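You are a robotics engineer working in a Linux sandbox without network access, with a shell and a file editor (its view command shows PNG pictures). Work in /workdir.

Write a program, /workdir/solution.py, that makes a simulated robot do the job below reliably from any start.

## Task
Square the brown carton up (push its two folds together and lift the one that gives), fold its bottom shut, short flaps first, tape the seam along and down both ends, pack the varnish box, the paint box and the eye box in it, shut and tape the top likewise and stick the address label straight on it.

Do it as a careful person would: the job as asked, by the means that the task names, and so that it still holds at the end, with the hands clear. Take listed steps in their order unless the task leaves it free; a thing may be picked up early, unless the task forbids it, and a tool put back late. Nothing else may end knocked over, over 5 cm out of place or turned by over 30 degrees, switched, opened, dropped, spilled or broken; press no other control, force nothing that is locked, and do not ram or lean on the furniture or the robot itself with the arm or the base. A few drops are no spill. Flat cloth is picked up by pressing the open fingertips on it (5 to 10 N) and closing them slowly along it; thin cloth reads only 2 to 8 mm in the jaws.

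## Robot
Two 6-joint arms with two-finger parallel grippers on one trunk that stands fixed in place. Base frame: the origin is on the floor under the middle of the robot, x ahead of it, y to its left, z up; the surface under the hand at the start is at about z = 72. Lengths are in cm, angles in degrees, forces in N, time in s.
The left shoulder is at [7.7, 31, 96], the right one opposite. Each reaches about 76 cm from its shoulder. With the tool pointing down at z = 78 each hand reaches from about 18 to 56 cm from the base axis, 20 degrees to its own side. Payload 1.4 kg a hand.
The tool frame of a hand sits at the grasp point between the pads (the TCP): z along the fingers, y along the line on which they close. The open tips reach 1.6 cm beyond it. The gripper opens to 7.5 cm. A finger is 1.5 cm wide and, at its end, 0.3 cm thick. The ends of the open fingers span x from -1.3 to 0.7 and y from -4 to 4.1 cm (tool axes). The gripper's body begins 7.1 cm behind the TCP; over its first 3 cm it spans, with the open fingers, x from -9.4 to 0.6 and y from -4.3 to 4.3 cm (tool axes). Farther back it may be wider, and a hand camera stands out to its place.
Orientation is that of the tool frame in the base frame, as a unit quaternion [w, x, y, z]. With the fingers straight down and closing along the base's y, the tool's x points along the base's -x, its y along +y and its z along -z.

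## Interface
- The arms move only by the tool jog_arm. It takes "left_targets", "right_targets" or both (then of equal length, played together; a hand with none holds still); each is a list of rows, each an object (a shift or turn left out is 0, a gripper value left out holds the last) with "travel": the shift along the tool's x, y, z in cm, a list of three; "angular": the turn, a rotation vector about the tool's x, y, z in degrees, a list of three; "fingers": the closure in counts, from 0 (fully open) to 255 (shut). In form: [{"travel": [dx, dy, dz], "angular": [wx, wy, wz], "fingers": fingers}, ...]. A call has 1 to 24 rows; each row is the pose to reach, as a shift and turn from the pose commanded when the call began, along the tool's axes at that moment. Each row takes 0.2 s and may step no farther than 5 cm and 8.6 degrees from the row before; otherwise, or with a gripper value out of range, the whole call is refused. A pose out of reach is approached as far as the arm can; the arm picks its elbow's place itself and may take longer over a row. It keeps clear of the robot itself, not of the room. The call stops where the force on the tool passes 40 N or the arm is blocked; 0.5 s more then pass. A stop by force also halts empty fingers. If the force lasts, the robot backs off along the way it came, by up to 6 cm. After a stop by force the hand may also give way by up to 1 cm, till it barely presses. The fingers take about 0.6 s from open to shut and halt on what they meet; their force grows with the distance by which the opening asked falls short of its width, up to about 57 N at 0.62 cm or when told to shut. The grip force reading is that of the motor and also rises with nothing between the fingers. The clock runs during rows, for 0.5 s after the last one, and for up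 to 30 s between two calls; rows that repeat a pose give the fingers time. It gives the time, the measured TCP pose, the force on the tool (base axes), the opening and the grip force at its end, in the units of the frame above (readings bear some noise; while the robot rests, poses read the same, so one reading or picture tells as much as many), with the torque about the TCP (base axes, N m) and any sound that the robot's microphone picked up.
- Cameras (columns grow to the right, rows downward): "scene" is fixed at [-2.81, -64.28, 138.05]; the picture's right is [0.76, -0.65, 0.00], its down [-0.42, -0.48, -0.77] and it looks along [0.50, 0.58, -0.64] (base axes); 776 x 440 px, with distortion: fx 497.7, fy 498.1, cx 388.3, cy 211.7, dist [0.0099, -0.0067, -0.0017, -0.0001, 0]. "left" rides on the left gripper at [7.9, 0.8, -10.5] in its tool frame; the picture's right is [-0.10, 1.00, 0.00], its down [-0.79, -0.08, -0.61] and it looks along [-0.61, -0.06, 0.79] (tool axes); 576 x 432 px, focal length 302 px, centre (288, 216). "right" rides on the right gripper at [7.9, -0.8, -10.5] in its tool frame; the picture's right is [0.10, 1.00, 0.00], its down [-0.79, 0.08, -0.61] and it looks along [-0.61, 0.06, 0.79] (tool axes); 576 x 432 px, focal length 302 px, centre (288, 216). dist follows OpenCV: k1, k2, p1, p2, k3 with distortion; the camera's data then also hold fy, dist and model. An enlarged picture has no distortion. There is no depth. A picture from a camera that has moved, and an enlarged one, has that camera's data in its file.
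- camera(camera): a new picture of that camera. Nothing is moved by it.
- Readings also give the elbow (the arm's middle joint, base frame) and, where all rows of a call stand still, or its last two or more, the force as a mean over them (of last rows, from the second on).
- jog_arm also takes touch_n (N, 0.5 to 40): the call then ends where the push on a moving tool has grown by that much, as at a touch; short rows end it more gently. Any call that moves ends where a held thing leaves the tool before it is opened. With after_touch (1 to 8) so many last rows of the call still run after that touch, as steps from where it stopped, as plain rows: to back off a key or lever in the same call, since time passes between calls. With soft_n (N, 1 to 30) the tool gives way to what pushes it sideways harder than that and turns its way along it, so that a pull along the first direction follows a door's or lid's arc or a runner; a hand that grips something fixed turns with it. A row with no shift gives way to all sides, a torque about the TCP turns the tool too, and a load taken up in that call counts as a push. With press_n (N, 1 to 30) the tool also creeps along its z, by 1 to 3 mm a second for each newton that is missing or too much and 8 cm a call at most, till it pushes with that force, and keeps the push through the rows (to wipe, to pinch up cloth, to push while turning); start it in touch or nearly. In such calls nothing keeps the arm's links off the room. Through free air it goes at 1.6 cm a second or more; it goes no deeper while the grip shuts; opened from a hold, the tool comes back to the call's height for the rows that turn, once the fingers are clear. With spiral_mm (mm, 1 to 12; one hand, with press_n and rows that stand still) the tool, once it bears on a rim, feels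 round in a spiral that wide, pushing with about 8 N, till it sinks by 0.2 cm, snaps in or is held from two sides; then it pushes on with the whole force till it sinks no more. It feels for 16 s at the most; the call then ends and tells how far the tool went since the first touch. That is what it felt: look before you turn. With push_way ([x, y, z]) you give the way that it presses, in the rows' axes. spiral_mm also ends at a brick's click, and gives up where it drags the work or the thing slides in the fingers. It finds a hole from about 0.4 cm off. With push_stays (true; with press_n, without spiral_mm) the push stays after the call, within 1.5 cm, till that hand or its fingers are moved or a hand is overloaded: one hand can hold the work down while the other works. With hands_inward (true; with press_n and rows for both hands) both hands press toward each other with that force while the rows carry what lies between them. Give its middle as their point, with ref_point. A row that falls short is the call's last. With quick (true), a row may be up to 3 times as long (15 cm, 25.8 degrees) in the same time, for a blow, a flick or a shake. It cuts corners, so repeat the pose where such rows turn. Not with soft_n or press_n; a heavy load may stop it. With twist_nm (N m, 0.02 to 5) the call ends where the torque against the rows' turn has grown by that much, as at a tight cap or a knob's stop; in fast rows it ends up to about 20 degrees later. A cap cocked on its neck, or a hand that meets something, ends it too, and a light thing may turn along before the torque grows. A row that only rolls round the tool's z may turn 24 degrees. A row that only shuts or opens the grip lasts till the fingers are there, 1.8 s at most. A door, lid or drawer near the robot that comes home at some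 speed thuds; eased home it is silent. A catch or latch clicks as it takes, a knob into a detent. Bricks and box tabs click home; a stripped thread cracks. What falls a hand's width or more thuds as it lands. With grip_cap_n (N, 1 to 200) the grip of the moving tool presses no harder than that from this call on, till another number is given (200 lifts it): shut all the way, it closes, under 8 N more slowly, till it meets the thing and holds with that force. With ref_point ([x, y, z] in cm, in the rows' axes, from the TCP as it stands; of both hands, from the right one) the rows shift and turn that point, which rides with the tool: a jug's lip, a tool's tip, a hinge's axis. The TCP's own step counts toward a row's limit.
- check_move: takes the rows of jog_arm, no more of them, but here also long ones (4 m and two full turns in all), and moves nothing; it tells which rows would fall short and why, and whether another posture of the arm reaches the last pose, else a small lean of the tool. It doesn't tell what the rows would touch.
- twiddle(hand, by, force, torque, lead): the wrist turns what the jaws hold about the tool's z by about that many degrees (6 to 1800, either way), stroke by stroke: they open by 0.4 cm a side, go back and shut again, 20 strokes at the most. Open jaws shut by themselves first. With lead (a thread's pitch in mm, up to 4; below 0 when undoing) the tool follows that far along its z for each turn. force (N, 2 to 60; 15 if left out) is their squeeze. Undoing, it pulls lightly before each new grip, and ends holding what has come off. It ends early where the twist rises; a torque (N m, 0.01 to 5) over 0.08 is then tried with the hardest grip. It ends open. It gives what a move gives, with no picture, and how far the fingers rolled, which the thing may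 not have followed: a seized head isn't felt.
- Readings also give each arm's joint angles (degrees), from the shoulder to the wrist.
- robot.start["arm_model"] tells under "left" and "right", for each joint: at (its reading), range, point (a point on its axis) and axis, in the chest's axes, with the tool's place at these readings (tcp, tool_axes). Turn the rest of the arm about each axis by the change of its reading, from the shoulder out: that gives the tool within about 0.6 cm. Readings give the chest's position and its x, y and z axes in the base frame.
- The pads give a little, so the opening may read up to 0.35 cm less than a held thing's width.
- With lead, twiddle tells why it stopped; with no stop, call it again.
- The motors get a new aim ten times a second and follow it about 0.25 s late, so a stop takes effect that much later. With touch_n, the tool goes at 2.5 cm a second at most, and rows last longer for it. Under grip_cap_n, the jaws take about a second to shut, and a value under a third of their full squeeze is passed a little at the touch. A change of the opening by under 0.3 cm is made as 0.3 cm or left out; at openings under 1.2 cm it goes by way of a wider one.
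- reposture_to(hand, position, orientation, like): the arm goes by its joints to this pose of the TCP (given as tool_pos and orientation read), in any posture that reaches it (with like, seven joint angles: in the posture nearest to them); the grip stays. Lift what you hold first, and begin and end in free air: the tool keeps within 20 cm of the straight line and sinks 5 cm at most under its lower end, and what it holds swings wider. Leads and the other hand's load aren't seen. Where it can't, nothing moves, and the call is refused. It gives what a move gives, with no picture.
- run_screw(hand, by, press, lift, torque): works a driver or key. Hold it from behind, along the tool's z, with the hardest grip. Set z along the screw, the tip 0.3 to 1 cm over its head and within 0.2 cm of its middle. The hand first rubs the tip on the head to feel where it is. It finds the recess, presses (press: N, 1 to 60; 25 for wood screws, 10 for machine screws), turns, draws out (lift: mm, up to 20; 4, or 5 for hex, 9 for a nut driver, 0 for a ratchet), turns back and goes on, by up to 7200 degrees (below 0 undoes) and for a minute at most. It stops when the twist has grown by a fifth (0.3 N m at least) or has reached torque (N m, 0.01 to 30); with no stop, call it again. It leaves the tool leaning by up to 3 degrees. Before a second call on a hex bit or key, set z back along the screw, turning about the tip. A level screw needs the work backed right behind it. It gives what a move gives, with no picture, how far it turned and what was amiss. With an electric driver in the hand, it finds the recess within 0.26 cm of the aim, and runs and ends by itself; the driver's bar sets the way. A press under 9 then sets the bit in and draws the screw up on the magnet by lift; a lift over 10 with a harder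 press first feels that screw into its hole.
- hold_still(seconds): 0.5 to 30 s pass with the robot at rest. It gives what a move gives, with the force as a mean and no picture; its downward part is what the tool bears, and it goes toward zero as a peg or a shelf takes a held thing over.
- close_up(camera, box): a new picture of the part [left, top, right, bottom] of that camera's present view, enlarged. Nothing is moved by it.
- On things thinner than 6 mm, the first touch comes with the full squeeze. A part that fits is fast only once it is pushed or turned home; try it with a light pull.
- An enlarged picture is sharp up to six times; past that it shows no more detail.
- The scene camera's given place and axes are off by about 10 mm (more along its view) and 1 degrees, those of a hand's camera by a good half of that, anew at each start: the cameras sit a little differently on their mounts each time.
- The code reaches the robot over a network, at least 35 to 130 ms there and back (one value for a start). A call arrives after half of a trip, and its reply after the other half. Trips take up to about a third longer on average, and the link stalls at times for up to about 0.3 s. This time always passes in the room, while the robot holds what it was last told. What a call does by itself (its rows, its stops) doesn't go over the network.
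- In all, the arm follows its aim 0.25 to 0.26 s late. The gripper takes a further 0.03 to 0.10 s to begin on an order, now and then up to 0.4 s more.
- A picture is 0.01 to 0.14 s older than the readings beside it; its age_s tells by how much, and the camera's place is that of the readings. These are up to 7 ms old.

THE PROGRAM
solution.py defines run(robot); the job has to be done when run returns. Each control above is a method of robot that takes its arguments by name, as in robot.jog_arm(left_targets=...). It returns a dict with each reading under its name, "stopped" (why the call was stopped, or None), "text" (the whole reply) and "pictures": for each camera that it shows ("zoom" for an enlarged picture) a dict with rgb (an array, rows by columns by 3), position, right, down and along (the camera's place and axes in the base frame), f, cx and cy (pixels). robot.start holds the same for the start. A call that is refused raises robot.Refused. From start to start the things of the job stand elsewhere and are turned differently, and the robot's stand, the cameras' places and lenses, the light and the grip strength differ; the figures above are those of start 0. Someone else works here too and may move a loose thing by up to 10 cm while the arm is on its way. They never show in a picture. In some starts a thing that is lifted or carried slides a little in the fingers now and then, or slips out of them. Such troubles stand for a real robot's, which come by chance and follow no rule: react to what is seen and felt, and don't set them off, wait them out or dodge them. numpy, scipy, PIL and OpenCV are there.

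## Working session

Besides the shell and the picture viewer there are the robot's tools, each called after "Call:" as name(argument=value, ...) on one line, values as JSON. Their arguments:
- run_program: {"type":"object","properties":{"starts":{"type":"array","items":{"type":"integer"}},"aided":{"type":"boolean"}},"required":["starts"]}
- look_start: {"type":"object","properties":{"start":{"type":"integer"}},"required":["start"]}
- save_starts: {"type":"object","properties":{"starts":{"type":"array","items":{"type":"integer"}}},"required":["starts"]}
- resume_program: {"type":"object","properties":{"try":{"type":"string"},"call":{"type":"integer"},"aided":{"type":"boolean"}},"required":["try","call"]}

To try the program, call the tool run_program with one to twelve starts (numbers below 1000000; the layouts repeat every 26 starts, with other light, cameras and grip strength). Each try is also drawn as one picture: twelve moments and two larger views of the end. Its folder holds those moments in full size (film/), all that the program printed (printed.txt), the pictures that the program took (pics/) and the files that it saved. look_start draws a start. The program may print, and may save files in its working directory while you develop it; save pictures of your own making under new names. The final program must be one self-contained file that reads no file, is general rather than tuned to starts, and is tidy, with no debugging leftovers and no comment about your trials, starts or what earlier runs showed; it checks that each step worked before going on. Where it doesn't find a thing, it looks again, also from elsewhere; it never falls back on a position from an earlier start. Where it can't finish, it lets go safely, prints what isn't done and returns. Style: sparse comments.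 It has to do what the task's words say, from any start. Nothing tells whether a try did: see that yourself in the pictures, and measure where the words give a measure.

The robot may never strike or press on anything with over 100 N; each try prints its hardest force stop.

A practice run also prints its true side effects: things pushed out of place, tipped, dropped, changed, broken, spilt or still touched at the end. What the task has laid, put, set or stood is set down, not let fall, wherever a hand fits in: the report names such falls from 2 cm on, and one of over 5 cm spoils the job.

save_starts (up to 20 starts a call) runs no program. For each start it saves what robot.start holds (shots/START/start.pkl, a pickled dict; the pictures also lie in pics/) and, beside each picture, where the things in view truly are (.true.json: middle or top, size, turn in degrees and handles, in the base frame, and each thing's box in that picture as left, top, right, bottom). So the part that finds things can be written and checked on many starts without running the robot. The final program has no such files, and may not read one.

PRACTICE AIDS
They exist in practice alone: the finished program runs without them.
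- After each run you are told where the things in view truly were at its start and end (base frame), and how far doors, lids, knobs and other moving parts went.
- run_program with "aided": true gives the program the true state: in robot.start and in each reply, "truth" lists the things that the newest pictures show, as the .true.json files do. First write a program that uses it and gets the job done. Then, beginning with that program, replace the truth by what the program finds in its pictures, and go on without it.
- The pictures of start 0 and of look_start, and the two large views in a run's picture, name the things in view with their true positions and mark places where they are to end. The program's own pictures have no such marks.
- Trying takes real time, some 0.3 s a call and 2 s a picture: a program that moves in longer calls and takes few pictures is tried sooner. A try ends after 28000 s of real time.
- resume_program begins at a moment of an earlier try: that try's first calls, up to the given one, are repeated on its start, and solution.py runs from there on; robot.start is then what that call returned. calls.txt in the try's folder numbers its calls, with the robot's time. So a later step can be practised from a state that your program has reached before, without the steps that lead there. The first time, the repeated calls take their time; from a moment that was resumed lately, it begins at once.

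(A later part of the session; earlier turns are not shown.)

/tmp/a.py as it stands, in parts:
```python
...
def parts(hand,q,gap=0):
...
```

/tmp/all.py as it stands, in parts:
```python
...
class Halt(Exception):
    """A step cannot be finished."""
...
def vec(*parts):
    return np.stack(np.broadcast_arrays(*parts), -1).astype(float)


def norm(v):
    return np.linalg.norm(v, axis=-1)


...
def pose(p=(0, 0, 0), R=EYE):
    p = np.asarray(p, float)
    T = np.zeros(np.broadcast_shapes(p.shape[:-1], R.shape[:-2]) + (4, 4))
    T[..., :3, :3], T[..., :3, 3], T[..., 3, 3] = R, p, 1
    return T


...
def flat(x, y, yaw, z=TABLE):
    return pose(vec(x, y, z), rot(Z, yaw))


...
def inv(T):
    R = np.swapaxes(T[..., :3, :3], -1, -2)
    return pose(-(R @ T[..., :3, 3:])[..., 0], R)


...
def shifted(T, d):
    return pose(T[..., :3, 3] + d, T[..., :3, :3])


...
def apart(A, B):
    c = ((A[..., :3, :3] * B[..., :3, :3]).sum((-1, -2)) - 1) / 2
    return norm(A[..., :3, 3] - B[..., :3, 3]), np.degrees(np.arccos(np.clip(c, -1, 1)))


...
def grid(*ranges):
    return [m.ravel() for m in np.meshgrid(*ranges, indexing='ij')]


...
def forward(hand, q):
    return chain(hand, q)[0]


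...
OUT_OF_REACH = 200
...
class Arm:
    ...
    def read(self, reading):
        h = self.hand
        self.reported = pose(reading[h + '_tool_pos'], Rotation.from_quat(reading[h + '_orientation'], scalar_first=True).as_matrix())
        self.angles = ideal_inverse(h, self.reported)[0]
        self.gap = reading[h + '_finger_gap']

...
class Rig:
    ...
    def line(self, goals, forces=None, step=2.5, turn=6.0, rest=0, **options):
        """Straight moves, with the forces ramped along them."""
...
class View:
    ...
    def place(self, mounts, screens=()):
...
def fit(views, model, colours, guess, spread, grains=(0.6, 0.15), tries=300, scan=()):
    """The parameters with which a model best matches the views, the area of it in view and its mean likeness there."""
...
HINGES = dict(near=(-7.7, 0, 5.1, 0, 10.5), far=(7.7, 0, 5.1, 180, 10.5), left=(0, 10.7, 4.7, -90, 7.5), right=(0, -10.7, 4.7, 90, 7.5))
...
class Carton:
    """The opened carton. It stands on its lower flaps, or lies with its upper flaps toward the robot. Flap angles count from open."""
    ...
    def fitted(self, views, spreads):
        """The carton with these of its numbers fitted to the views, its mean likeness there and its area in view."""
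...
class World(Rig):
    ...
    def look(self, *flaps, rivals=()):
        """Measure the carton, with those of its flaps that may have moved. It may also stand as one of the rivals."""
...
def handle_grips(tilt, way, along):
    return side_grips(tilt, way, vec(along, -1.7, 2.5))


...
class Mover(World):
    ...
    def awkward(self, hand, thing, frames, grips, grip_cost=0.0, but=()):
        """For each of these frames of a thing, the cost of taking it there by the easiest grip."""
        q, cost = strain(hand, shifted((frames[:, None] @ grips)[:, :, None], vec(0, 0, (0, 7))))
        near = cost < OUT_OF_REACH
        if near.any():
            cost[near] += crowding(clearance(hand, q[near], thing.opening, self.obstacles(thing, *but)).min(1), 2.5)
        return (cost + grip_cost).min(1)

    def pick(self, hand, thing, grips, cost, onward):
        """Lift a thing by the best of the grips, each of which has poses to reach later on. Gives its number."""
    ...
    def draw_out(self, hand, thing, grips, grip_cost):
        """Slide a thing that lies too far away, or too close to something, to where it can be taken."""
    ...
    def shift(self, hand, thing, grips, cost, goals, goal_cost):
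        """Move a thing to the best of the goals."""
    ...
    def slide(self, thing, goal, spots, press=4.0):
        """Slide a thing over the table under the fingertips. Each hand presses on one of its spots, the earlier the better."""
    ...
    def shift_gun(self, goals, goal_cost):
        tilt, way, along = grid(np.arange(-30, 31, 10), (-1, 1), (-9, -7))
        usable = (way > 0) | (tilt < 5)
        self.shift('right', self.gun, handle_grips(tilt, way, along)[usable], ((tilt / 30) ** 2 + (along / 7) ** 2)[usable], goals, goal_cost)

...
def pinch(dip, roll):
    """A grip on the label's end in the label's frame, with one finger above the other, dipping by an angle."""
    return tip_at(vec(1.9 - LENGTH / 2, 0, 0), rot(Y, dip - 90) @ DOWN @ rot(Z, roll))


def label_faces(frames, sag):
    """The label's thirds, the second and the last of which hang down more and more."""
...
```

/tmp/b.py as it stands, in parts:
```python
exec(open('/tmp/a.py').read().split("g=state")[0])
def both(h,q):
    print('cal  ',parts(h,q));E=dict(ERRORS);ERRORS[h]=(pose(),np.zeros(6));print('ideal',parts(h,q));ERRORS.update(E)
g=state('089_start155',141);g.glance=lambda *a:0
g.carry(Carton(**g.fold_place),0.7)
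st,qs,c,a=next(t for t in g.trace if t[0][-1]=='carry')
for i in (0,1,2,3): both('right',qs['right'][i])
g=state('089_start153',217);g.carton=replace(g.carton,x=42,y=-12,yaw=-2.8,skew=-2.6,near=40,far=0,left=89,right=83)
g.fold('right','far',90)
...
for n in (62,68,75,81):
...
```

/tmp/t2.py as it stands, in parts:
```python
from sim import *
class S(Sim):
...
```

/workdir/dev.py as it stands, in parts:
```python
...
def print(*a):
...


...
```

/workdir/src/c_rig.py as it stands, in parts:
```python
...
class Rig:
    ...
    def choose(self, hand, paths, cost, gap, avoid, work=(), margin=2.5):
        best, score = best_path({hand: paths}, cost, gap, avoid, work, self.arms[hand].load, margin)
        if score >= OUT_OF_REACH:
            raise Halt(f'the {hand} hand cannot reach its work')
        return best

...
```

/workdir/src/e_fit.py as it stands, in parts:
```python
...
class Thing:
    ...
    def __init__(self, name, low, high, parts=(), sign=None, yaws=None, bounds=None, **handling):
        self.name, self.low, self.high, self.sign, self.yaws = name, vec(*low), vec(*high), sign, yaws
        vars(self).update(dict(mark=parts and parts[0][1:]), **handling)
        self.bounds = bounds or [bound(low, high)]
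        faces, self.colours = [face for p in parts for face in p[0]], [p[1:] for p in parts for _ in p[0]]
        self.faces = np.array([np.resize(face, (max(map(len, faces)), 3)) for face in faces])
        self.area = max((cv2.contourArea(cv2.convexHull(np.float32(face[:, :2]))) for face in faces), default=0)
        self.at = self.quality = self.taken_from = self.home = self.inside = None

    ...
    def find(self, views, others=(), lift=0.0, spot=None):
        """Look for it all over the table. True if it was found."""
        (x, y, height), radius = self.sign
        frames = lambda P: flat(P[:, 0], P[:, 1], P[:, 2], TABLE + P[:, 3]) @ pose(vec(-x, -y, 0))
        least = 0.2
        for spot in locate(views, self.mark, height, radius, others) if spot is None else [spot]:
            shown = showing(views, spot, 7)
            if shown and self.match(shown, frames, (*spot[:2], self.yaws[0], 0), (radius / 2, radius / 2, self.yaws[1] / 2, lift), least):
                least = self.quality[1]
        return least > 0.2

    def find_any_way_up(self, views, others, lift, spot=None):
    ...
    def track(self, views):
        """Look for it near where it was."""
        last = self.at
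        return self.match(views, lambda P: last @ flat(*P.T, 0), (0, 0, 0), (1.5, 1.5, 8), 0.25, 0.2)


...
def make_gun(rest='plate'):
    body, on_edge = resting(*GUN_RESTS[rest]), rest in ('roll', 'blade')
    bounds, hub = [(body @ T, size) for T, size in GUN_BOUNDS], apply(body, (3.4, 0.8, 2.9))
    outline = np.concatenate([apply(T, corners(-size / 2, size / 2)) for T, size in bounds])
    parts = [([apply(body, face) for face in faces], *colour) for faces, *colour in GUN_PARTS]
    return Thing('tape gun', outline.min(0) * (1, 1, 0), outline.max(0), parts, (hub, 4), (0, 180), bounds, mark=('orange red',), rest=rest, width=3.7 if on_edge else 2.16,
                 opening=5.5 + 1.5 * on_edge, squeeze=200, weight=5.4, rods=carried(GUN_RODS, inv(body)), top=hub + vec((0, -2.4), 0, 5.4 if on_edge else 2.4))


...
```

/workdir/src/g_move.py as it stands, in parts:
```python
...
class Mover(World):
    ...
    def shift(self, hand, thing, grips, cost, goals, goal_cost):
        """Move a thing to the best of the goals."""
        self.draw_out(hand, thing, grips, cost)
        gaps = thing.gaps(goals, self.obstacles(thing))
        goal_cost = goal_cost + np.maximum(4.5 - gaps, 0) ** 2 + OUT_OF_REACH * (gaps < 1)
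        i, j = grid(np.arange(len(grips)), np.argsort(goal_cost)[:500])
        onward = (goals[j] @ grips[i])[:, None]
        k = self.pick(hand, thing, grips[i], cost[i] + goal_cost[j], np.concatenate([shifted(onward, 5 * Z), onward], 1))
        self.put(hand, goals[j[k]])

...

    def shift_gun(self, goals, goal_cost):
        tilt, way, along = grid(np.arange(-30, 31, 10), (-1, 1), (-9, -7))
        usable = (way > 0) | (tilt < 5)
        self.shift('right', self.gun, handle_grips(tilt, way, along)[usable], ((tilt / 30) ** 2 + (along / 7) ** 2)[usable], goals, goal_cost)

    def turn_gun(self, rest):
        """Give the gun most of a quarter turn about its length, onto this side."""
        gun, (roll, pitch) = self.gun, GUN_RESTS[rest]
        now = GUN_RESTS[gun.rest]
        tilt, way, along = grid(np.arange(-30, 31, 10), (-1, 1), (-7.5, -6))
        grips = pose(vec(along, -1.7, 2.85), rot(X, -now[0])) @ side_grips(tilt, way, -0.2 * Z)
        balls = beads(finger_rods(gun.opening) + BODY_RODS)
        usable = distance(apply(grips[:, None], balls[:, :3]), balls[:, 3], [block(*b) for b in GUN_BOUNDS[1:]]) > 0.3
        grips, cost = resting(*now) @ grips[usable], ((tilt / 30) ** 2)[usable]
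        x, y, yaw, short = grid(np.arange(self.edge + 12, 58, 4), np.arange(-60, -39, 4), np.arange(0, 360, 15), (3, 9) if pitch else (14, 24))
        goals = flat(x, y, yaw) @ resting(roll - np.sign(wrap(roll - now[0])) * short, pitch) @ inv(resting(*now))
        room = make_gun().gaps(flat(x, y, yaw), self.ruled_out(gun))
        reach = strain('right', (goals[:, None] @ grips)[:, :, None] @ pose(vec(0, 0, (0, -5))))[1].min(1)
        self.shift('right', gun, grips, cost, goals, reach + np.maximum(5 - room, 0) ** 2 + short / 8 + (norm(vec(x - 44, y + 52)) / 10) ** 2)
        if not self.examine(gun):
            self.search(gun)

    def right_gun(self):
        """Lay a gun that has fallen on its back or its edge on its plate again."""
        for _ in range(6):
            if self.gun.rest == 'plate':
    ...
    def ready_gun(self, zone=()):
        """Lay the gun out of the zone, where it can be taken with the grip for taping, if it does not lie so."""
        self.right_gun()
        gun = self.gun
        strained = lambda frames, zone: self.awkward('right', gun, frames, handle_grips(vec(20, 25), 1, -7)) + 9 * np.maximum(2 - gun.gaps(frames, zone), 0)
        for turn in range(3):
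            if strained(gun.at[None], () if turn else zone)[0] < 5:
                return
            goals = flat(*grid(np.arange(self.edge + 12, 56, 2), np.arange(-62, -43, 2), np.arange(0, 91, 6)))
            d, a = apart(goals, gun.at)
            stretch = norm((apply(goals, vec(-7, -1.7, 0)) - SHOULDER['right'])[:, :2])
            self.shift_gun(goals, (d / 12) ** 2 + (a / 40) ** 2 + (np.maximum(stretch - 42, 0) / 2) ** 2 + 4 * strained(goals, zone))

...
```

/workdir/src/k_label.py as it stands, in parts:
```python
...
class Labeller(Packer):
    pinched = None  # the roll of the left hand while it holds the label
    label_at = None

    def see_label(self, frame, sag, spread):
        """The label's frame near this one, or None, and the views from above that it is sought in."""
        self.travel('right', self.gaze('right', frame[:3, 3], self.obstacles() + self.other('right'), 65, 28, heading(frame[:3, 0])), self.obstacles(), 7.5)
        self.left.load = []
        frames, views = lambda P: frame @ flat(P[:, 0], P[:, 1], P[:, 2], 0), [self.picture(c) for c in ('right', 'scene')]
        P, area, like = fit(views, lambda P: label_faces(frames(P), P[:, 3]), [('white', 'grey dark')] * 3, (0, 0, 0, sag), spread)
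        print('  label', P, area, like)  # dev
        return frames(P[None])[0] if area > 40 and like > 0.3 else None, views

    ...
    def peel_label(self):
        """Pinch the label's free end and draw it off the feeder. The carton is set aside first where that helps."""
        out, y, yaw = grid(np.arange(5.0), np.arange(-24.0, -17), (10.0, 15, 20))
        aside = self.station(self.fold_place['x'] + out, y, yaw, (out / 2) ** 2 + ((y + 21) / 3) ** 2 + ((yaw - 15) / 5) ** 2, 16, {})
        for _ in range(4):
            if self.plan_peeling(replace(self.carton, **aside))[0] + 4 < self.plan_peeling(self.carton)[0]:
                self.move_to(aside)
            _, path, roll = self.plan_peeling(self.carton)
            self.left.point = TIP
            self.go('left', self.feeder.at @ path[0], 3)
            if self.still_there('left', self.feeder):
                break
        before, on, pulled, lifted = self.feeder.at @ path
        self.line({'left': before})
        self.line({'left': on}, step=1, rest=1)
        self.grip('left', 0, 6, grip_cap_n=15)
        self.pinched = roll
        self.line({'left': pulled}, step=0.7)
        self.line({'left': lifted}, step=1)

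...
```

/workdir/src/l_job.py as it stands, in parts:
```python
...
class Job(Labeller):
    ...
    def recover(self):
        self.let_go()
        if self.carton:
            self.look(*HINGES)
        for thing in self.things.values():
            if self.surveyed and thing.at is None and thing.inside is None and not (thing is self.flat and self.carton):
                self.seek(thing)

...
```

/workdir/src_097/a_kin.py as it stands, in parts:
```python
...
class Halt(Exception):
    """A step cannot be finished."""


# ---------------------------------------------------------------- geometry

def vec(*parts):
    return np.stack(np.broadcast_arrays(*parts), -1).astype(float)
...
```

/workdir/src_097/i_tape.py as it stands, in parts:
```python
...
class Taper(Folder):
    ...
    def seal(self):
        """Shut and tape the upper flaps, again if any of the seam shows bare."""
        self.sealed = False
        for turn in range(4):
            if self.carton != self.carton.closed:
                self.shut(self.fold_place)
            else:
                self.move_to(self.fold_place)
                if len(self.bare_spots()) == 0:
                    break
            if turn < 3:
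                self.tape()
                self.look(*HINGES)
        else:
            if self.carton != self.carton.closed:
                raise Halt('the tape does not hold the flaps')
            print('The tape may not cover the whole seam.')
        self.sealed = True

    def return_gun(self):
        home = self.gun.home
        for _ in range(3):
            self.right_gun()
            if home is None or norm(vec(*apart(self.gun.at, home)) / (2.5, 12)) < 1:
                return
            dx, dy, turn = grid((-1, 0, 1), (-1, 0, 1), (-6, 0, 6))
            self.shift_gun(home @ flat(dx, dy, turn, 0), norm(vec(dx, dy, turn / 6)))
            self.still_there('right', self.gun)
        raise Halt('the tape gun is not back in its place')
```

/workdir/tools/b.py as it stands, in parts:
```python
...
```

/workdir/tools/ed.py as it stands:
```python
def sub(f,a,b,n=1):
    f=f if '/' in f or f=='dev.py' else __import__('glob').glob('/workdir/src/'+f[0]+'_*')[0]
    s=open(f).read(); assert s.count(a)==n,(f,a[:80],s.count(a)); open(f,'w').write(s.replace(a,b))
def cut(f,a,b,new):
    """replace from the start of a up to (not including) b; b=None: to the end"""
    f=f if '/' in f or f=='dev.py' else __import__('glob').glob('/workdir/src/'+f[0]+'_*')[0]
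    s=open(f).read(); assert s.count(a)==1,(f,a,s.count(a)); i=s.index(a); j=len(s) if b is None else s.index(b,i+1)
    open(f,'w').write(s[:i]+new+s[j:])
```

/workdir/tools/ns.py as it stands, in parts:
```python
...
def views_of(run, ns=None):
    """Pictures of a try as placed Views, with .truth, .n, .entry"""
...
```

```bash
cd /workdir && cp -r src src_101 && cat > /tmp/e1.py <<'EOF'
from ed import *
sub('a','''    """A step cannot be finished."""
''','''    """A step cannot be finished."""


class Unreachable(Halt):
    """None of the ways to do something is within reach."""
''')
sub('c','''        if score >= OUT_OF_REACH:
            raise Halt(f'the {hand} hand cannot reach its work')
        return best''','''        if score >= OUT_OF_REACH:
            raise Unreachable(f'the {hand} hand cannot reach its work')
        return best''')
sub('g','''        self.draw_out(hand, thing, grips, cost)
        gaps =''','''        if thing.high[2] < 8:
            self.draw_out(hand, thing, grips, cost)
        gaps =''')
sub('g','''        k = self.pick(hand, thing, grips[i], cost[i] + goal_cost[j], np.concatenate([shifted(onward, 5 * Z), onward], 1))
''','''        back = onward @ pose(-5 * Z * (np.abs(onward[..., 2, 1, None]) > 0.6))
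        k = self.pick(hand, thing, grips[i], cost[i] + goal_cost[j], np.concatenate([shifted(onward, 5 * Z), onward, shifted(back, 3 * Z)], 1))
''')
sub('g','''    def shift_gun(self, goals, goal_cost):
        tilt, way, along = grid(np.arange(-30, 31, 10), (-1, 1), (-9, -7))
        usable = (way > 0) | (tilt < 5)
        self.shift('right', self.gun, handle_grips(tilt, way, along)[usable], ((tilt / 30) ** 2 + (along / 7) ** 2)[usable], goals, goal_cost)
''','''    def shift_gun(self, goals, goal_cost):
        """Move the gun to the best of the goals, or part of the way if no one grip serves."""
        tilt, way, along = grid(np.arange(-30, 31, 10), (-1, 1), (-9, -7))
        usable = (way > 0) | (tilt < 5)
        grips, cost = handle_grips(tilt, way, along)[usable], ((tilt / 30) ** 2 + (along / 7) ** 2)[usable]
        try:
            self.shift('right', self.gun, grips, cost, goals, goal_cost)
        except Unreachable:
            if self.gun.at is None:
                raise
            stages = flat(*grid(np.arange(self.edge + 12, 57, 4), np.arange(-60, -47, 4), np.arange(0, 360, 15)))
            d, a = apart(stages, goals[goal_cost.argmin()])
            self.shift('right', self.gun, grips, cost, stages, (a / 25) ** 2 + (d / 12) ** 2 + self.awkward('right', self.gun, stages, grips, cost))
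''')
sub('g','''        self.shift('right', gun, grips, cost, goals, reach + np.maximum(5 - room, 0) ** 2 + short / 8 + (norm(vec(x - 44, y + 52)) / 10) ** 2)
''','''        try:
            self.shift('right', gun, grips, cost, goals, reach + np.maximum(5 - room, 0) ** 2 + short / 8 + (norm(vec(x - 44, y + 52)) / 10) ** 2)
        except Unreachable:
            if gun.at is None or not now[1]:
                raise
            self.slide(gun, gun.at @ pose(9 * np.sign(now[0]) * Y), {'right': gun.top}, 5)
''')
sub('g','''"""Give the gun most of a quarter turn about its length, onto this side."""''','''"""Give the gun most of a quarter turn about its length, onto this side. On edge and out of the grip's reach, it is tipped over."""''')
sub('g','for turn in range(3):\n            if strained','for turn in range(4):\n            if strained')
sub('i','''        home = self.gun.home
        for _ in range(3):''','''        home = self.gun.home
        for _ in range(5):''')
sub('l','''            self.look(*HINGES)
        for thing in''','''            self.look(*HINGES)
        if self.gun.rest != 'plate':
            self.gun.at = None
        for thing in''')
sub('e',"dict(mark=parts and parts[0][1:])","dict(mark=parts and parts[0][1:], vivid=1.0)")
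sub('e',"        least = 0.2\n","        least = 0.2 * self.vivid\n")
sub('e',"return least > 0.2\n","return least > 0.2 * self.vivid\n")
sub('e',"(1.5, 1.5, 8), 0.25, 0.2)","(1.5, 1.5, 8), 0.25 * self.vivid, 0.2)")
sub('e',"top=hub + vec((0, -2.4), 0, 5.4 if on_edge else 2.4))","top=hub + vec((0, -2.4), 0, 5.4 if on_edge else 2.4),\n                 vivid=0.6 if rest == 'back' else 1.0)")
sub('k','''    label_at = None
''','''    label_at = None
    pinches = 0
''')
sub('k','''        self.line({'left': before})
        self.line({'left': on}, step=1, rest=1)
''','''        drop = (0, 0.6, -0.5)[self.pinches % 3] * Z
        self.line({'left': shifted(before, -drop)})
        self.line({'left': shifted(on, -drop)}, step=1, rest=1)
''')
sub('k','''        self.pinched = roll
''','''        self.pinched, self.pinches = roll, self.pinches + 1
''')
EOF
PYTHONPATH=tools python3 /tmp/e1.py && python3 tools/b.py exp/full.py >/dev/null; (PYTHONPATH=tools timeout 100 python3 /tmp/t2.py 2>&1 | tail -30) & (timeout 100 python3 tools/dry.py 2 2>&1 | tail); wait
```

```text
Traceback (most recent call last):
  File "/tmp/t2.py", line 1, in <module>
    from sim import *
  File "/workdir/tools/sim.py", line 4, in <module>
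    from ns import *
  File "/workdir/tools/ns.py", line 3, in <module>
    exec(compile(''.join(open(f).read() for f in sorted(glob.glob('/workdir/'+os.environ.get('SRC','src')+'/*.py'))),'/tmp/all.py','exec'))
    ~~~~^^^^^^^^^^^^^^^^^^^^^^^^^^^^^^^^^^^^^^^^^^^^^^^^^^^^^^^^^^^^^^^^^^^^^^^^^^^^^^^^^^^^^^^^^^^^^^^^^^^^^^^^^^^^^^^^^^^^^^^^^^^^^^^^^^^
  File "/tmp/all.py", line 5, in <module>
    import cv2
ModuleNotFoundError: No module named 'cv2'
  score 97 ['right'] ['f', 'pick'] 3 [5.4 4.8 5.4 5.4 5.4 5.4] z [ 0.5   0.03 -0.87] x [-0.86 -0.05 -0.5 ]
13 > slide flat carton [ 41.6 -32.1] {'right': array([[  0., -11.,   1.],
  score 16 ['left'] ['views_of', 'gaze'] 53 [2.7] z [ 0.51 -0.58 -0.63] x [ 0.11  0.77 -0.63]
  score 19 ['left'] ['plan_fold', 'plan_fold'] 14 [5.4 5.4 2.8 1.2 0.6 5.3] z [ 0.26 -0.46 -0.85] x [-0.42  0.73 -0.53]
  score 17 ['right'] ['fold', 'plan_backing'] 11 [3.  0.8] z [ 0.    0.74 -0.67] x [-0.17 -0.66 -0.73]
  score 16 ['right'] ['f', 'carry'] 8 [5.4 5.4 5.4 5.4 5.4 5.4 5.4 5.4] z [ 0.32  0.89 -0.33] x [-0.21 -0.27 -0.94]
  score 23 ['right'] ['f', 'pick'] 6 [5.4 5.  5.4 5.4 4.3 1.  0.5 0.5] z [ 0.08 -0.04 -1.  ] x [ 0.86 -0.5   0.09]
  score 39 ['right'] ['f', 'pick'] 18 [5.4 4.5 5.4 5.4 3.6 1.4 0.1 0.1] z [ 0.  0. -1.] x [ 0.87 -0.5   0.  ]
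  score 16 ['right'] ['f', 'pick'] 9 [5.4 5.4 5.4 5.4 2.2 1.1 0.9 0.8] z [ 0.15 -0.09 -0.98] x [ 0.85 -0.49  0.17]
  score 16 ['right'] ['f', 'carry'] 10 [3.2 4.1 4.1 4.1 4.1 3.  3.2 3. ] z [ 0.29  0.85 -0.45] x [-0.29 -0.37 -0.88]
```

```bash
cd /workdir && (PYTHONPATH=tools:$PYTHONPATH timeout 150 python3 /tmp/t2.py 2>&1 | tail -30) & cd /workdir; cat /tmp/reg.py; cat tools/sim.py | head -60; grep -n "def fitted" -A22 src/e_fit.py; grep -n "def fitted" -A22 src_096/e_fit.py;  grep -n "fit(views" src_096/k_label.py; ls runs | tail -30 | tr '\n' ' '; wait
```

```text
import os;os.environ['OMP_NUM_THREADS']=os.environ['OPENBLAS_NUM_THREADS']='1'
from ns import *
cv2.setNumThreads(1)
import re
out=dict(sg=[],sf=[],tg=[],tf=[],hand=[])
for d in sorted(glob.glob('/workdir/runs/093_*')+glob.glob('/workdir/runs/095_*')+glob.glob('/workdir/runs/097_*')):
    run=d.split('/')[-1]
    V,e=survey_views(run);T={t['name']:t for v in V for t in v.truth or []};gauge=e['G']['gauge']
    def err(t,T,k,dx,dy):
        if k not in T or t.at is None: return [9,9,99,0,0] if k in T else None
        E=inv(gauge@flat(*T[k]['centre'][:2],T[k]['yaw']+dy)@pose(dx*X))@t.at
        return [*E[:2,3],wrap(heading(E[:3,0])),t.quality[1],t.quality[0]/t.area]
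    key={'tape gun':('red tape gun',0,0),'label feeder':('address label',2.6,90)}
    for n,tag in (('tape gun','sg'),('label feeder','sf')):
        t=things()[n];t.find(V,[block(pose(vec(e['plain']['edge'] - 50, 0, TABLE)), (98, 300, 60))],0.6);r=err(t,T,*key[n])
        if r: out[tag].append([*r,int(run[-3:]),0])
    for n,name in re.findall(r'^(\d+) seen (tape gun|label feeder)',open(d+'/out.txt').read(),re.M):
        n=int(n);V=views_of(run,(n-1,n))
        if len(V)!=2 or V[1].camera!='scene' or (run[:3]=='097' and n>80): continue
        s=V[0].entry;T={t['name']:t for v in V for t in v.truth or []}
        ths=things();ths['label feeder'].at=s['things']['label feeder'];c=s['carton'] and Carton(**s['carton'])
        for v in V: v.place(s['plain']['mounts'],[t.outline for t in (c,ths['label feeder']) if t])
        t=ths[name];t.at=s['things'][name]
        if t.at is not None:
            ok=t.track(V)
            if not ok: t.at=None
            r=err(t,T,*key[name])
            if r: out['t'+name.split()[1][0]].append([*r,int(run[-3:]),n])
        elif s['arms']['right']['held']=='tape gun':
            a=s['arms']['right'];at=forward('right',a['angles'])
            frames = lambda P: at @ pose(vec(P[:, 0], 0, P[:, 1]), rot(Y, P[:, 2])) @ inv(a['grip'])
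            ok=t.match(V,frames,(0,0,0),(0.6,0.6,5),0.1);tg=true_gun(V[0],t.at) if ok else None
            if tg is not None:
                E=inv(tg)@t.at;out['hand'].append([*(apply(E,ROLLER)-ROLLER)[:2],heading(E[:3,0]),t.quality[1],t.quality[0]/t.area,int(run[-3:]),n])
pickle.dump(out,open('/tmp/reg_%s.pkl'%os.environ.get('SRC','src'),'wb'))
for k,v in out.items():
    v=np.array(v);g=v[v[:,0]<9];print(k,len(v),'missed',v[v[:,0]>=9][:,5:].tolist(),'mean',g[:,:5].mean(0),'sd',g[:,:3].std(0),'max',np.abs(g[:,:3]).max(0),'min',g[:,3:5].min(0))
"""from sim import *: g = state(RUN, n) gives a Job restored at a logged call, whose hands go exactly to their aims. g.trace lists (call, rows by hand)."""
import os;os.environ['OMP_NUM_THREADS']=os.environ['OPENBLAS_NUM_THREADS']='1'
import sys;sys.path.insert(0,'/workdir/tools')
from ns import *
class Sim(Job):
    def call(self,name,**a):
        for arm in self.arms.values(): arm.angles=arm.q
        return dict(stopped=None,text='')
    def follow(self,paths,gaps=None,**k):
        import traceback
        qs={h:np.array([self.arms[h].q]+[inverse(h,T)[0] for T,_ in p]) for h,p in paths.items()}
        self.trace.append(([f.name for f in traceback.extract_stack()][1:-1],qs,self.carton,{h:(a.q,a.gap,a.load) for h,a in self.arms.items()}))
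        for h,x in (gaps or {}).items(): self.arms[h].gap=max(x,self.arms[h].held.width if self.arms[h].held else 0)
        return super().follow(paths,gaps,**k)
def state(run,n):
    st=[e for e in log(run) if e['n']<=n][-1]
    g=Sim(types.SimpleNamespace(start=pickle.load(open('/workdir/shots/0/start.pkl','rb')),Refused=Exception));g.trace=[]
    ERRORS.update(st['errors']);vars(g).update(st['plain'])
    for h,a in st['arms'].items(): vars(g.arms[h]).update(a,held=g.things.get(a['held']))
    for k,at in st['things'].items(): g.things[k].at=at;vars(g.things[k]).update(st['extra'][k])
    g.carton=st['carton'] and Carton(**st['carton'])
    return g
G=dict(mem={});sys.modules['ns'].G=G
365:    def fitted(self, views, spreads):
366-        """The carton with these of its numbers fitted to the views, its mean likeness there and its area in view."""
367-        quad = np.array([(0, -1, -1), (0, -1, 1), (0, 1, 1), (0, 1, -1)])
368-        varied = lambda values: replace(self, **{n: np.minimum(v, MOST_FOLDED.get(n, np.inf)) for n, v in zip(spreads, values)})
369-
370-        def model(P):
371-            panels = [p for name in HINGES for p in varied(P.T).panels(name)]
372-            return np.stack([apply(T[:, None], quad * half - 0.15 * X) for T, half, _ in panels], 1), np.array([rank + k / 99 for k, (_, _, rank) in enumerate(panels)])
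373-
374-        P, area, like = fit(views, model, [('card shade', 'orange white purple teal')] * 12, [getattr(self, n) for n in spreads], list(spreads.values()), (0.7, 0.35, 0.18),
375-                            scan=[k for k, n in enumerate(spreads) if n in HINGES])
376-        return varied(P), like, area
377-
378-    def tape_shown(self, views):
379-        """For each spot of the tape's lane, by how much it is more orange than the card beside it; zero if unseen."""
380-        normals = np.where(LANE[:, 2:] > 0, Z, np.sign(LANE) * Y) @ self.rim[:3, :3].T
381-        points = apply(self.rim, LANE[:, None, None] + vec(np.array([(-1.6, -1, 1, 1.6), (-4.2, -3.4, 3.4, 4.2)]), 0, 0))
382-        contrast, seen = np.zeros((2, len(LANE)))
383-        for view in views:
384-            tone, ok = view.sample(cv2.GaussianBlur(tones(view.rgb) - view.grey, (0, 0), 1), points)
385-            worth = (ok.sum(2) > 1).all(1) * np.maximum((unit(view.pose[:3, 3] - points[:, 0, 0]) * normals).sum(1) - 0.15, 0) ** 2
386-            on, beside = np.ma.median(np.ma.array(tone[..., 0] - tone[..., 1], mask=~ok), 2).filled(0).T
387-            orange = (likeness(tone[:, 0], 'orange', 'card shade') * ok[:, 0]).sum(1) > 0
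334:    def fitted(self, views, spreads):
335-        """The carton with these of its numbers fitted to the views, its mean likeness there and its area in view."""
336-        quad = np.array([(0, -1, -1), (0, -1, 1), (0, 1, 1), (0, 1, -1)])
337-        varied = lambda values: replace(self, **{n: np.minimum(v, MOST_FOLDED.get(n, np.inf)) for n, v in zip(spreads, values)})
338-
339-        def model(P):
340-            panels = [p for name in HINGES for p in varied(P.T).panels(name)]
341-            return [(np.stack([apply(T[:, None], quad * half - 0.15 * X) for T, half, _ in panels], 1), np.array([rank + k / 99 for k, (_, _, rank) in enumerate(panels)]))]
342-
343-        P, area, like = fit(views, model, [('card shade', 'orange white purple teal')], [getattr(self, n) for n in spreads], list(spreads.values()), (0.7, 0.35, 0.18),
344-                            scan=[k for k, n in enumerate(spreads) if n in HINGES])
345-        return varied(P), like, area
346-
347-    def tape_shown(self, views):
348-        """For each spot of the tape's lane, by how much it is more orange than the card beside it; zero if unseen."""
349-        normals = np.where(LANE[:, 2:] > 0, Z, np.sign(LANE) * Y) @ self.rim[:3, :3].T
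350-        points = apply(self.rim, LANE[:, None, None] + vec(np.array([(-1.6, -1, 1, 1.6), (-4.2, -3.4, 3.4, 4.2)]), 0, 0))
351-        contrast, seen = np.zeros((2, len(LANE)))
352-        for view in views:
353-            tone, ok = view.sample(cv2.GaussianBlur(tones(view.rgb) - view.grey, (0, 0), 1), points)
354-            worth = (ok.sum(2) > 1).all(1) * np.maximum((unit(view.pose[:3, 3] - points[:, 0, 0]) * normals).sum(1) - 0.15, 0) ** 2
355-            on, beside = np.ma.median(np.ma.array(tone[..., 0] - tone[..., 1], mask=~ok), 2).filled(0).T
356-            orange = (likeness(tone[:, 0], 'orange', 'card shade') * ok[:, 0]).sum(1) > 0
41:        P, area, like = fit(views, lambda P: label_faces(frames(P), P[:, 3]), [('white', 'grey dark')], (0, 0, 0, sag), spread)
094_start191 094_start192 094_start194 094_start196 094_start201 094_start202 094_start203 095_start186 095_start202 096_start205 096_start207 096_start209 096_start210 096_start211 096_start213 096_start221 096_start223 096_start224 096_start225 096_start230 096_start232 097_start186 097_start207 097_start210 098_start210 099_start210 100_start210 101_start186 101_start207 101_start210 back 65 -52 130
   now roll [ 52.7  -61.45] 165 slid
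   now plate [ 55.03 -52.76] 165 slid
   ready [ 46.5 -48. ] 42 2s
back 46 -68 96
   now roll [ 52.7  -61.45] 165 
   now plate [ 55.03 -52.76] 165 slid
   ready [ 46.5 -48. ] 42 2s
roll 36 -38 250
   now plate [ 50.98 -54.23] -70 
   ready [ 46.5 -50. ] 24 2s
roll 60 -45 10
   now plate [ 50.72 -54.23] -71 
   ready [ 46.5 -50. ] 24 1s
blade 50 -62 180
   now plate [ 50. -71.] 180 slid
   ready [ 46.5 -48. ] 42 1s
```

```bash
cd /workdir && grep -n "def views_of" -A16 tools/ns.py; grep -l "  label" runs/09[0-9]*/out.txt runs/08*/out.txt | tail -4; f=$(grep -l "  label" runs/09[0-9]*/out.txt | tail -1); grep -n -B2 "  label \[" $f | cut -c1-160; grep -E "^[0-9]+ (seen|look|carton|fit)" $f | head -5 | cut -c1-200; sed -n 20,40p $f | cut -c1-160
```

```text
12:def views_of(run, ns=None):
13-    """Pictures of a try as placed Views, with .truth, .n, .entry"""
14-    d=glob.glob(f'/workdir/runs/{run}*')[0];V=[]
15-    fs=sorted((f for f in glob.glob(d+'/pics/*.png') if '/000_' not in f),key=lambda f:int(f.split('/')[-1].split('_')[0]))
16-    L=[e for e in log(run) if e['pics']]
17-    for f,e in zip(fs[len(fs)-len(L):],L):
18-        if ns and e['n'] not in ns: continue
19-        cam,p=next(iter(e['pics'].items()))
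20-        v=View(e['cam'],{**p,'rgb':cv2.imread(f)[:,:,::-1]},{h:types.SimpleNamespace(**e['arms'][h]) for h in HANDS})
21-        v.truth,v.n,v.entry,v.file=e['r'].get('truth'),e['n'],e,f
22-        if 'greys' in e['plain']:
23-            ERRORS.update(e['errors']);v.place(e['plain']['mounts']);v.grey=e['plain']['greys'][v.camera]
24-        V.append(v)
25-    return V
26-def save(f,im): cv2.imwrite(f,np.ascontiguousarray(im[:,:,::-1]))
27-def sheet(ims,cols,w=384,f='/tmp/m.png'):
28-    ims=[cv2.resize(i,(w,w*i.shape[0]//i.shape[1]),interpolation=cv2.INTER_AREA) for i in ims];H=max(i.shape[0] for i in ims)
runs/089_start150/out.txt
runs/089_start153/out.txt
runs/089_start154/out.txt
runs/089_start155/out.txt
128-== label call 779 t 1486.2
129-784 seen label feeder True [388.88   0.57] err -0.1 -0.1 yaw -0.0
130:  label [-0.03  0.3   0.28 13.33] 81.15065841739218 0.6261897512143025
131-794 SEEN (38.8 -14.0) yaw -1.9 skew 0.0 n90 f90 l90 r90 like 0.41/163 | TRUE (39.3 -14.1 z77.2) yaw -1.7 skew -0.1 up 1.00 Tb=90 Tf=90 Tr=90
132:  label [ 0.05 -0.11  0.26  0.  ] 150.73063587531854 0.7538699046355273
57 seen flat carton True [2185.51    0.94] err -0.1 -0.2 yaw 0.1
60 seen eye box True [33.77  0.67] err -0.0 0.1 yaw -0.1
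74 seen flat carton True [2190.89    0.94] err -0.0 -0.3 yaw -0.1
87 seen flat carton True [2219.25    0.95] err -0.4 -0.1 yaw 0.8
92 seen flat carton True [1077.34    0.87] err -0.5 -0.3 yaw 0.1
139 SEEN (39.5 -14.1) yaw 1.1 skew -1.1 n0 f0 l0 r0 like 0.92/1501 | TRUE (39.7 -14.1 z84.6) yaw 1.1 skew -1.2 up -1.00 
139 SEEN (41.7 -12.9) yaw -0.4 skew 10.7 n0 f0 l0 r0 like 0.59/1238 | TRUE (39.7 -14.1 z84.6) yaw 1.1 skew -1.2 up -1.00 
== seal1 call 139 t 259.9
144 SEEN (39.1 -14.1) yaw 1.1 skew -2.1 n3 f-2 l1 r2 like 0.93/1526 | TRUE (39.7 -14.1 z84.6) yaw 1.1 skew -1.2 up -1.00 
144 > fold right right 110
164 SEEN (38.9 -14.6) yaw 2.1 skew -2.9 n4 f-6 l-1 r54 like 0.91/1524 | TRUE (39.7 -14.6 z84.6) yaw 2.0 skew -2.8 up -1.00 Br=51
164 > fold left left 110
188 SEEN (39.3 -14.7) yaw 1.7 skew -2.7 n-1 f-2 l62 r53 like 0.91/1429 | TRUE (39.6 -14.7 z84.6) yaw 2.2 skew -2.8 up -1.00 Bl=62 Br=51
188 > trap_short_flaps
  flank 60 [-9.63  3.36  6.86] [-0.   -0.64 -0.77] [4.3  0.41]
214 SEEN (40.5 -14.8) yaw -0.9 skew -3.2 n41 f2 l88 r80 like 0.90/1490 | TRUE (40.8 -14.9 z84.6) yaw -1.0 skew -2.5 up -1.00 Bf=39 Bl=88 Br=83
214 > fold right far 90
238 SEEN (40.3 -14.9) yaw -3.5 skew -0.0 n32 f44 l86 r86 like 0.83/1172 | TRUE (40.6 -15.0 z84.6) yaw -3.4 skew -0.6 up -1.00 Bb=43 Bf=31 Bl=86 Br=87
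238 > fold left near 90
  score 14 ['right'] ['fold', 'plan_backing'] 2 [3.3 1.1]
258 SEEN (40.1 -15.0) yaw -4.0 skew -0.0 n47 f43 l87 r83 like 0.85/1197 | TRUE (40.5 -15.0 z84.6) yaw -3.9 skew -0.1 up -1.00 Bb=43 Bf=44 Bl=86 Br=86
  tape place 45.5 -19.0 43.0
258 > carry (45.5 -19.0) yaw 43.0 skew -0.0 n47 f43 l87 r83
264 SEEN (40.2 -15.1) yaw -4.5 skew -0.0 n47 f43 l87 r83 like 0.86/938 | TRUE (40.5 -15.0 z84.6) yaw -3.9 skew -0.1 up -1.00 Bb=43 Bf=44 Bl=86 Br=86
275 SEEN (45.6 -19.0) yaw 43.0 skew -0.3 n45 f45 l85 r89 like 0.91/1373 | TRUE (45.8 -19.1 z84.6) yaw 42.8 skew -0.1 up -1.00 Bb=43 Bf=44 Bl=86 Br=86
275 > pick right tape gun
```

```bash
cd /workdir && cat > /tmp/c1.py <<'EOF'
import os;os.environ['OMP_NUM_THREADS']=os.environ['OPENBLAS_NUM_THREADS']='1'
from ns import *
import re
run='089_start155';txt=open(f'/workdir/runs/{run}/out.txt').read()
ns_=[144,188,238,275]
allv=views_of(run,[n-k for n in ns_ for k in range(3)]+list(range(786,830)))
for n in ns_:
    V=[v for v in allv if n-2<=v.n<=n];s=V[0].entry
    for v in V: v.place(s['plain']['mounts'])
    c=Carton(**s['carton']);t0=time.time()
    r,like,area=c.fitted(V,dict(x=1.5,y=1.5,yaw=5,near=22,far=22,left=22,right=22))
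    print(n,len(V),np.round([r.x,r.y,r.yaw,r.near,r.far,r.left,r.right],1),round(like,2),round(area),'%.1fs'%(time.time()-t0))
L=[v for v in allv if v.n>=786];print([(v.n,v.camera) for v in L])
for V,held in ((L[:2],1),(L[-2:],0)):
    s=V[0].entry
    for v in V: v.place(s['plain']['mounts'])
    roll=s['plain'].get('pinched');frame=forward('left',s['arms']['left']['angles'])@inv(pinch(0,roll)) if held else s['plain']['label_at']
    frames=lambda P: frame @ flat(P[:, 0], P[:, 1], P[:, 2], 0)
    col=[('white', 'grey dark')]*(3 if os.environ.get('SRC','src')=='src' else 1)
    print(fit(V, lambda P: label_faces(frames(P), P[:, 3]), col, (0, 0, 0, 14*held), (0.6, 0.6, 4, 6) if held else (1,1,4,0)))
EOF
export PYTHONPATH=tools:$PYTHONPATH; (timeout 100 python3 /tmp/c1.py > /tmp/o1 2>&1 &  SRC=src_096 timeout 100 python3 /tmp/c1.py > /tmp/o2 2>&1; wait); cat /tmp/o1 /tmp/o2; python3 tools/final.py
```

```text
Traceback (most recent call last):
  File "/tmp/c1.py", line 8, in <module>
    V=[v for v in allv if n-2<=v.n<=n];s=V[0].entry
                                         ~^^^
IndexError: list index out of range
Traceback (most recent call last):
  File "/tmp/c1.py", line 8, in <module>
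    V=[v for v in allv if n-2<=v.n<=n];s=V[0].entry
                                         ~^^^
IndexError: list index out of range
undefined []
unused ['_', 'run']
unread attributes []
2202 lines; prints: [2202, 1906, 2135, 2198, 2178]
```

```bash
cd /workdir && for d in runs/08[6-9]* runs/09[0-35]*; do echo $d $(ls $d/pics 2>/dev/null | grep -c png) $(ls $d | grep -c log) $(grep -c "  label \[" $d/out.txt 2>/dev/null); done; df -h /workdir | tail -1; ls runs/096_start205/pics | tail -12; cat runs/096_start205/pics/$(ls runs/096_start205/pics | grep json | tail -1) | head -30
```

```text
runs/086_start81 3 1 0
runs/087_start81 3 1 0
runs/088_start104 221 1 2
runs/088_start108 181 1 2
runs/088_start109 175 1 2
runs/088_start110 202 1 2
runs/088_start112 193 1 2
runs/088_start113 170 1 2
runs/088_start114 166 1 2
runs/088_start118 132 1 0
runs/088_start119 180 1 2
runs/088_start123 255 1 0
runs/088_start125 174 1 2
runs/088_start126 104 1 0
runs/089_start110 178 1 2
runs/089_start118 199 1 2
runs/089_start123 170 1 2
runs/089_start126 170 1 4
runs/089_start135 103 1 0
runs/089_start137 177 1 2
runs/089_start142 179 1 2
runs/089_start146 151 1 0
runs/089_start150 172 1 2
runs/089_start153 179 1 2
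runs/089_start154 231 1 2
runs/089_start155 178 1 2
runs/090_start135 32 1 0
runs/091_start135 42 1 0
runs/092_start135 60 1 0
runs/093_start157 191 1 2
runs/093_start158 181 1 2
runs/093_start159 180 1 2
runs/093_start161 224 1 2
runs/093_start167 208 1 2
runs/093_start169 177 1 2
runs/093_start171 175 1 2
runs/093_start172 221 1 2
runs/093_start173 174 1 2
runs/093_start174 201 1 2
runs/093_start178 176 1 2
runs/093_start180 192 1 2
runs/095_start186 188 1 2
runs/095_start202 183 1 2
/dev/vda        252G  9.2G   73G  12% /
932_left.json
932_left.png
933_scene.json
933_scene.png
948_left.json
948_left.png
949_scene.json
949_scene.png
998_left.json
998_left.png
999_right.json
999_right.png
{"position": [31.5, -23.35, 116.28], "right": [-0.9427, 0.1254, -0.3092], "down": [-0.0562, 0.8538, 0.5176], "along": [0.3289, 0.5053, -0.7978], "f": 301.7, "cx": 288.0, "cy": 216.0, "age_s": 0.044}
```

```bash
cd /workdir && python3 - <<'EOF'
s=open('/tmp/c1.py').read()
s=s.replace("run='089_start155'","run='095_start186'").replace("ns_=[144,188,238,275]","ns_=[int(x) for x in re.findall(r'^(\\d+) SEEN',txt,re.M)][2:8:2];n0=int(re.findall(r'^(\\d+) seen label feeder',txt,re.M)[-1])+1").replace("range(786,830)","range(n0,n0+50)").replace("v.n>=786","v.n>=n0")
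open('/tmp/c1.py','w').write(s)
EOF
export PYTHONPATH=tools:$PYTHONPATH; (timeout 100 python3 /tmp/c1.py > /tmp/o1 2>&1 &  SRC=src_096 timeout 100 python3 /tmp/c1.py > /tmp/o2 2>&1; wait); cat /tmp/o1 /tmp/o2; grep "  label \[" runs/095_start186/out.txt
```

```text
159 3 [ 39.8 -11.7  -5.5   2.2  -0.6  -0.8   2.4] 0.93 1649 0.9s
164 3 [ 39.9 -11.7  -5.2   2.5  -0.3  -0.2   1.3] 0.94 1626 0.9s
206 3 [ 40.1 -11.3  -3.8   0.9  -0.8  56.9  54.2] 0.9 1535 0.9s
[(807, 'right'), (808, 'scene'), (826, 'right'), (827, 'scene'), (844, 'right'), (845, 'scene')]
(array([-0.24,  0.35, -1.63, 13.47]), np.float64(101.02499364962189), np.float64(0.7871613048297356))
(array([0., 0., 0., 0.]), np.float64(0.0), np.float64(0.0))
159 3 [ 39.8 -11.7  -5.5   2.2  -0.6  -0.8   2.4] 0.93 1649 0.9s
164 3 [ 39.9 -11.7  -5.2   2.5  -0.3  -0.2   1.3] 0.94 1626 0.8s
206 3 [ 40.1 -11.3  -3.8   0.9  -0.8  56.9  54.2] 0.9 1535 0.9s
[(807, 'right'), (808, 'scene'), (826, 'right'), (827, 'scene'), (844, 'right'), (845, 'scene')]
(array([-0.24,  0.35, -1.63, 13.47]), np.float64(101.02499364962189), np.float64(0.7871613003511773))
(array([0., 0., 0., 0.]), np.float64(0.0), np.float64(0.0))
  label [-0.25  0.29 -1.49 13.57] 99.35200142650675 0.7818636262741886
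  label [0.03 0.2  0.33 0.  ] 145.9541041027436 0.8320958937775855
```

```bash
cd /workdir && python3 tools/final.py && cp solution.py final_v3.py && rm -rf src_v3 && cp -r src src_v3 && grep -c "# dev" solution.py
```

```text
undefined []
unused ['_', 'run']
unread attributes []
2202 lines; prints: [2202, 1906, 2135, 2198, 2178]
0
```

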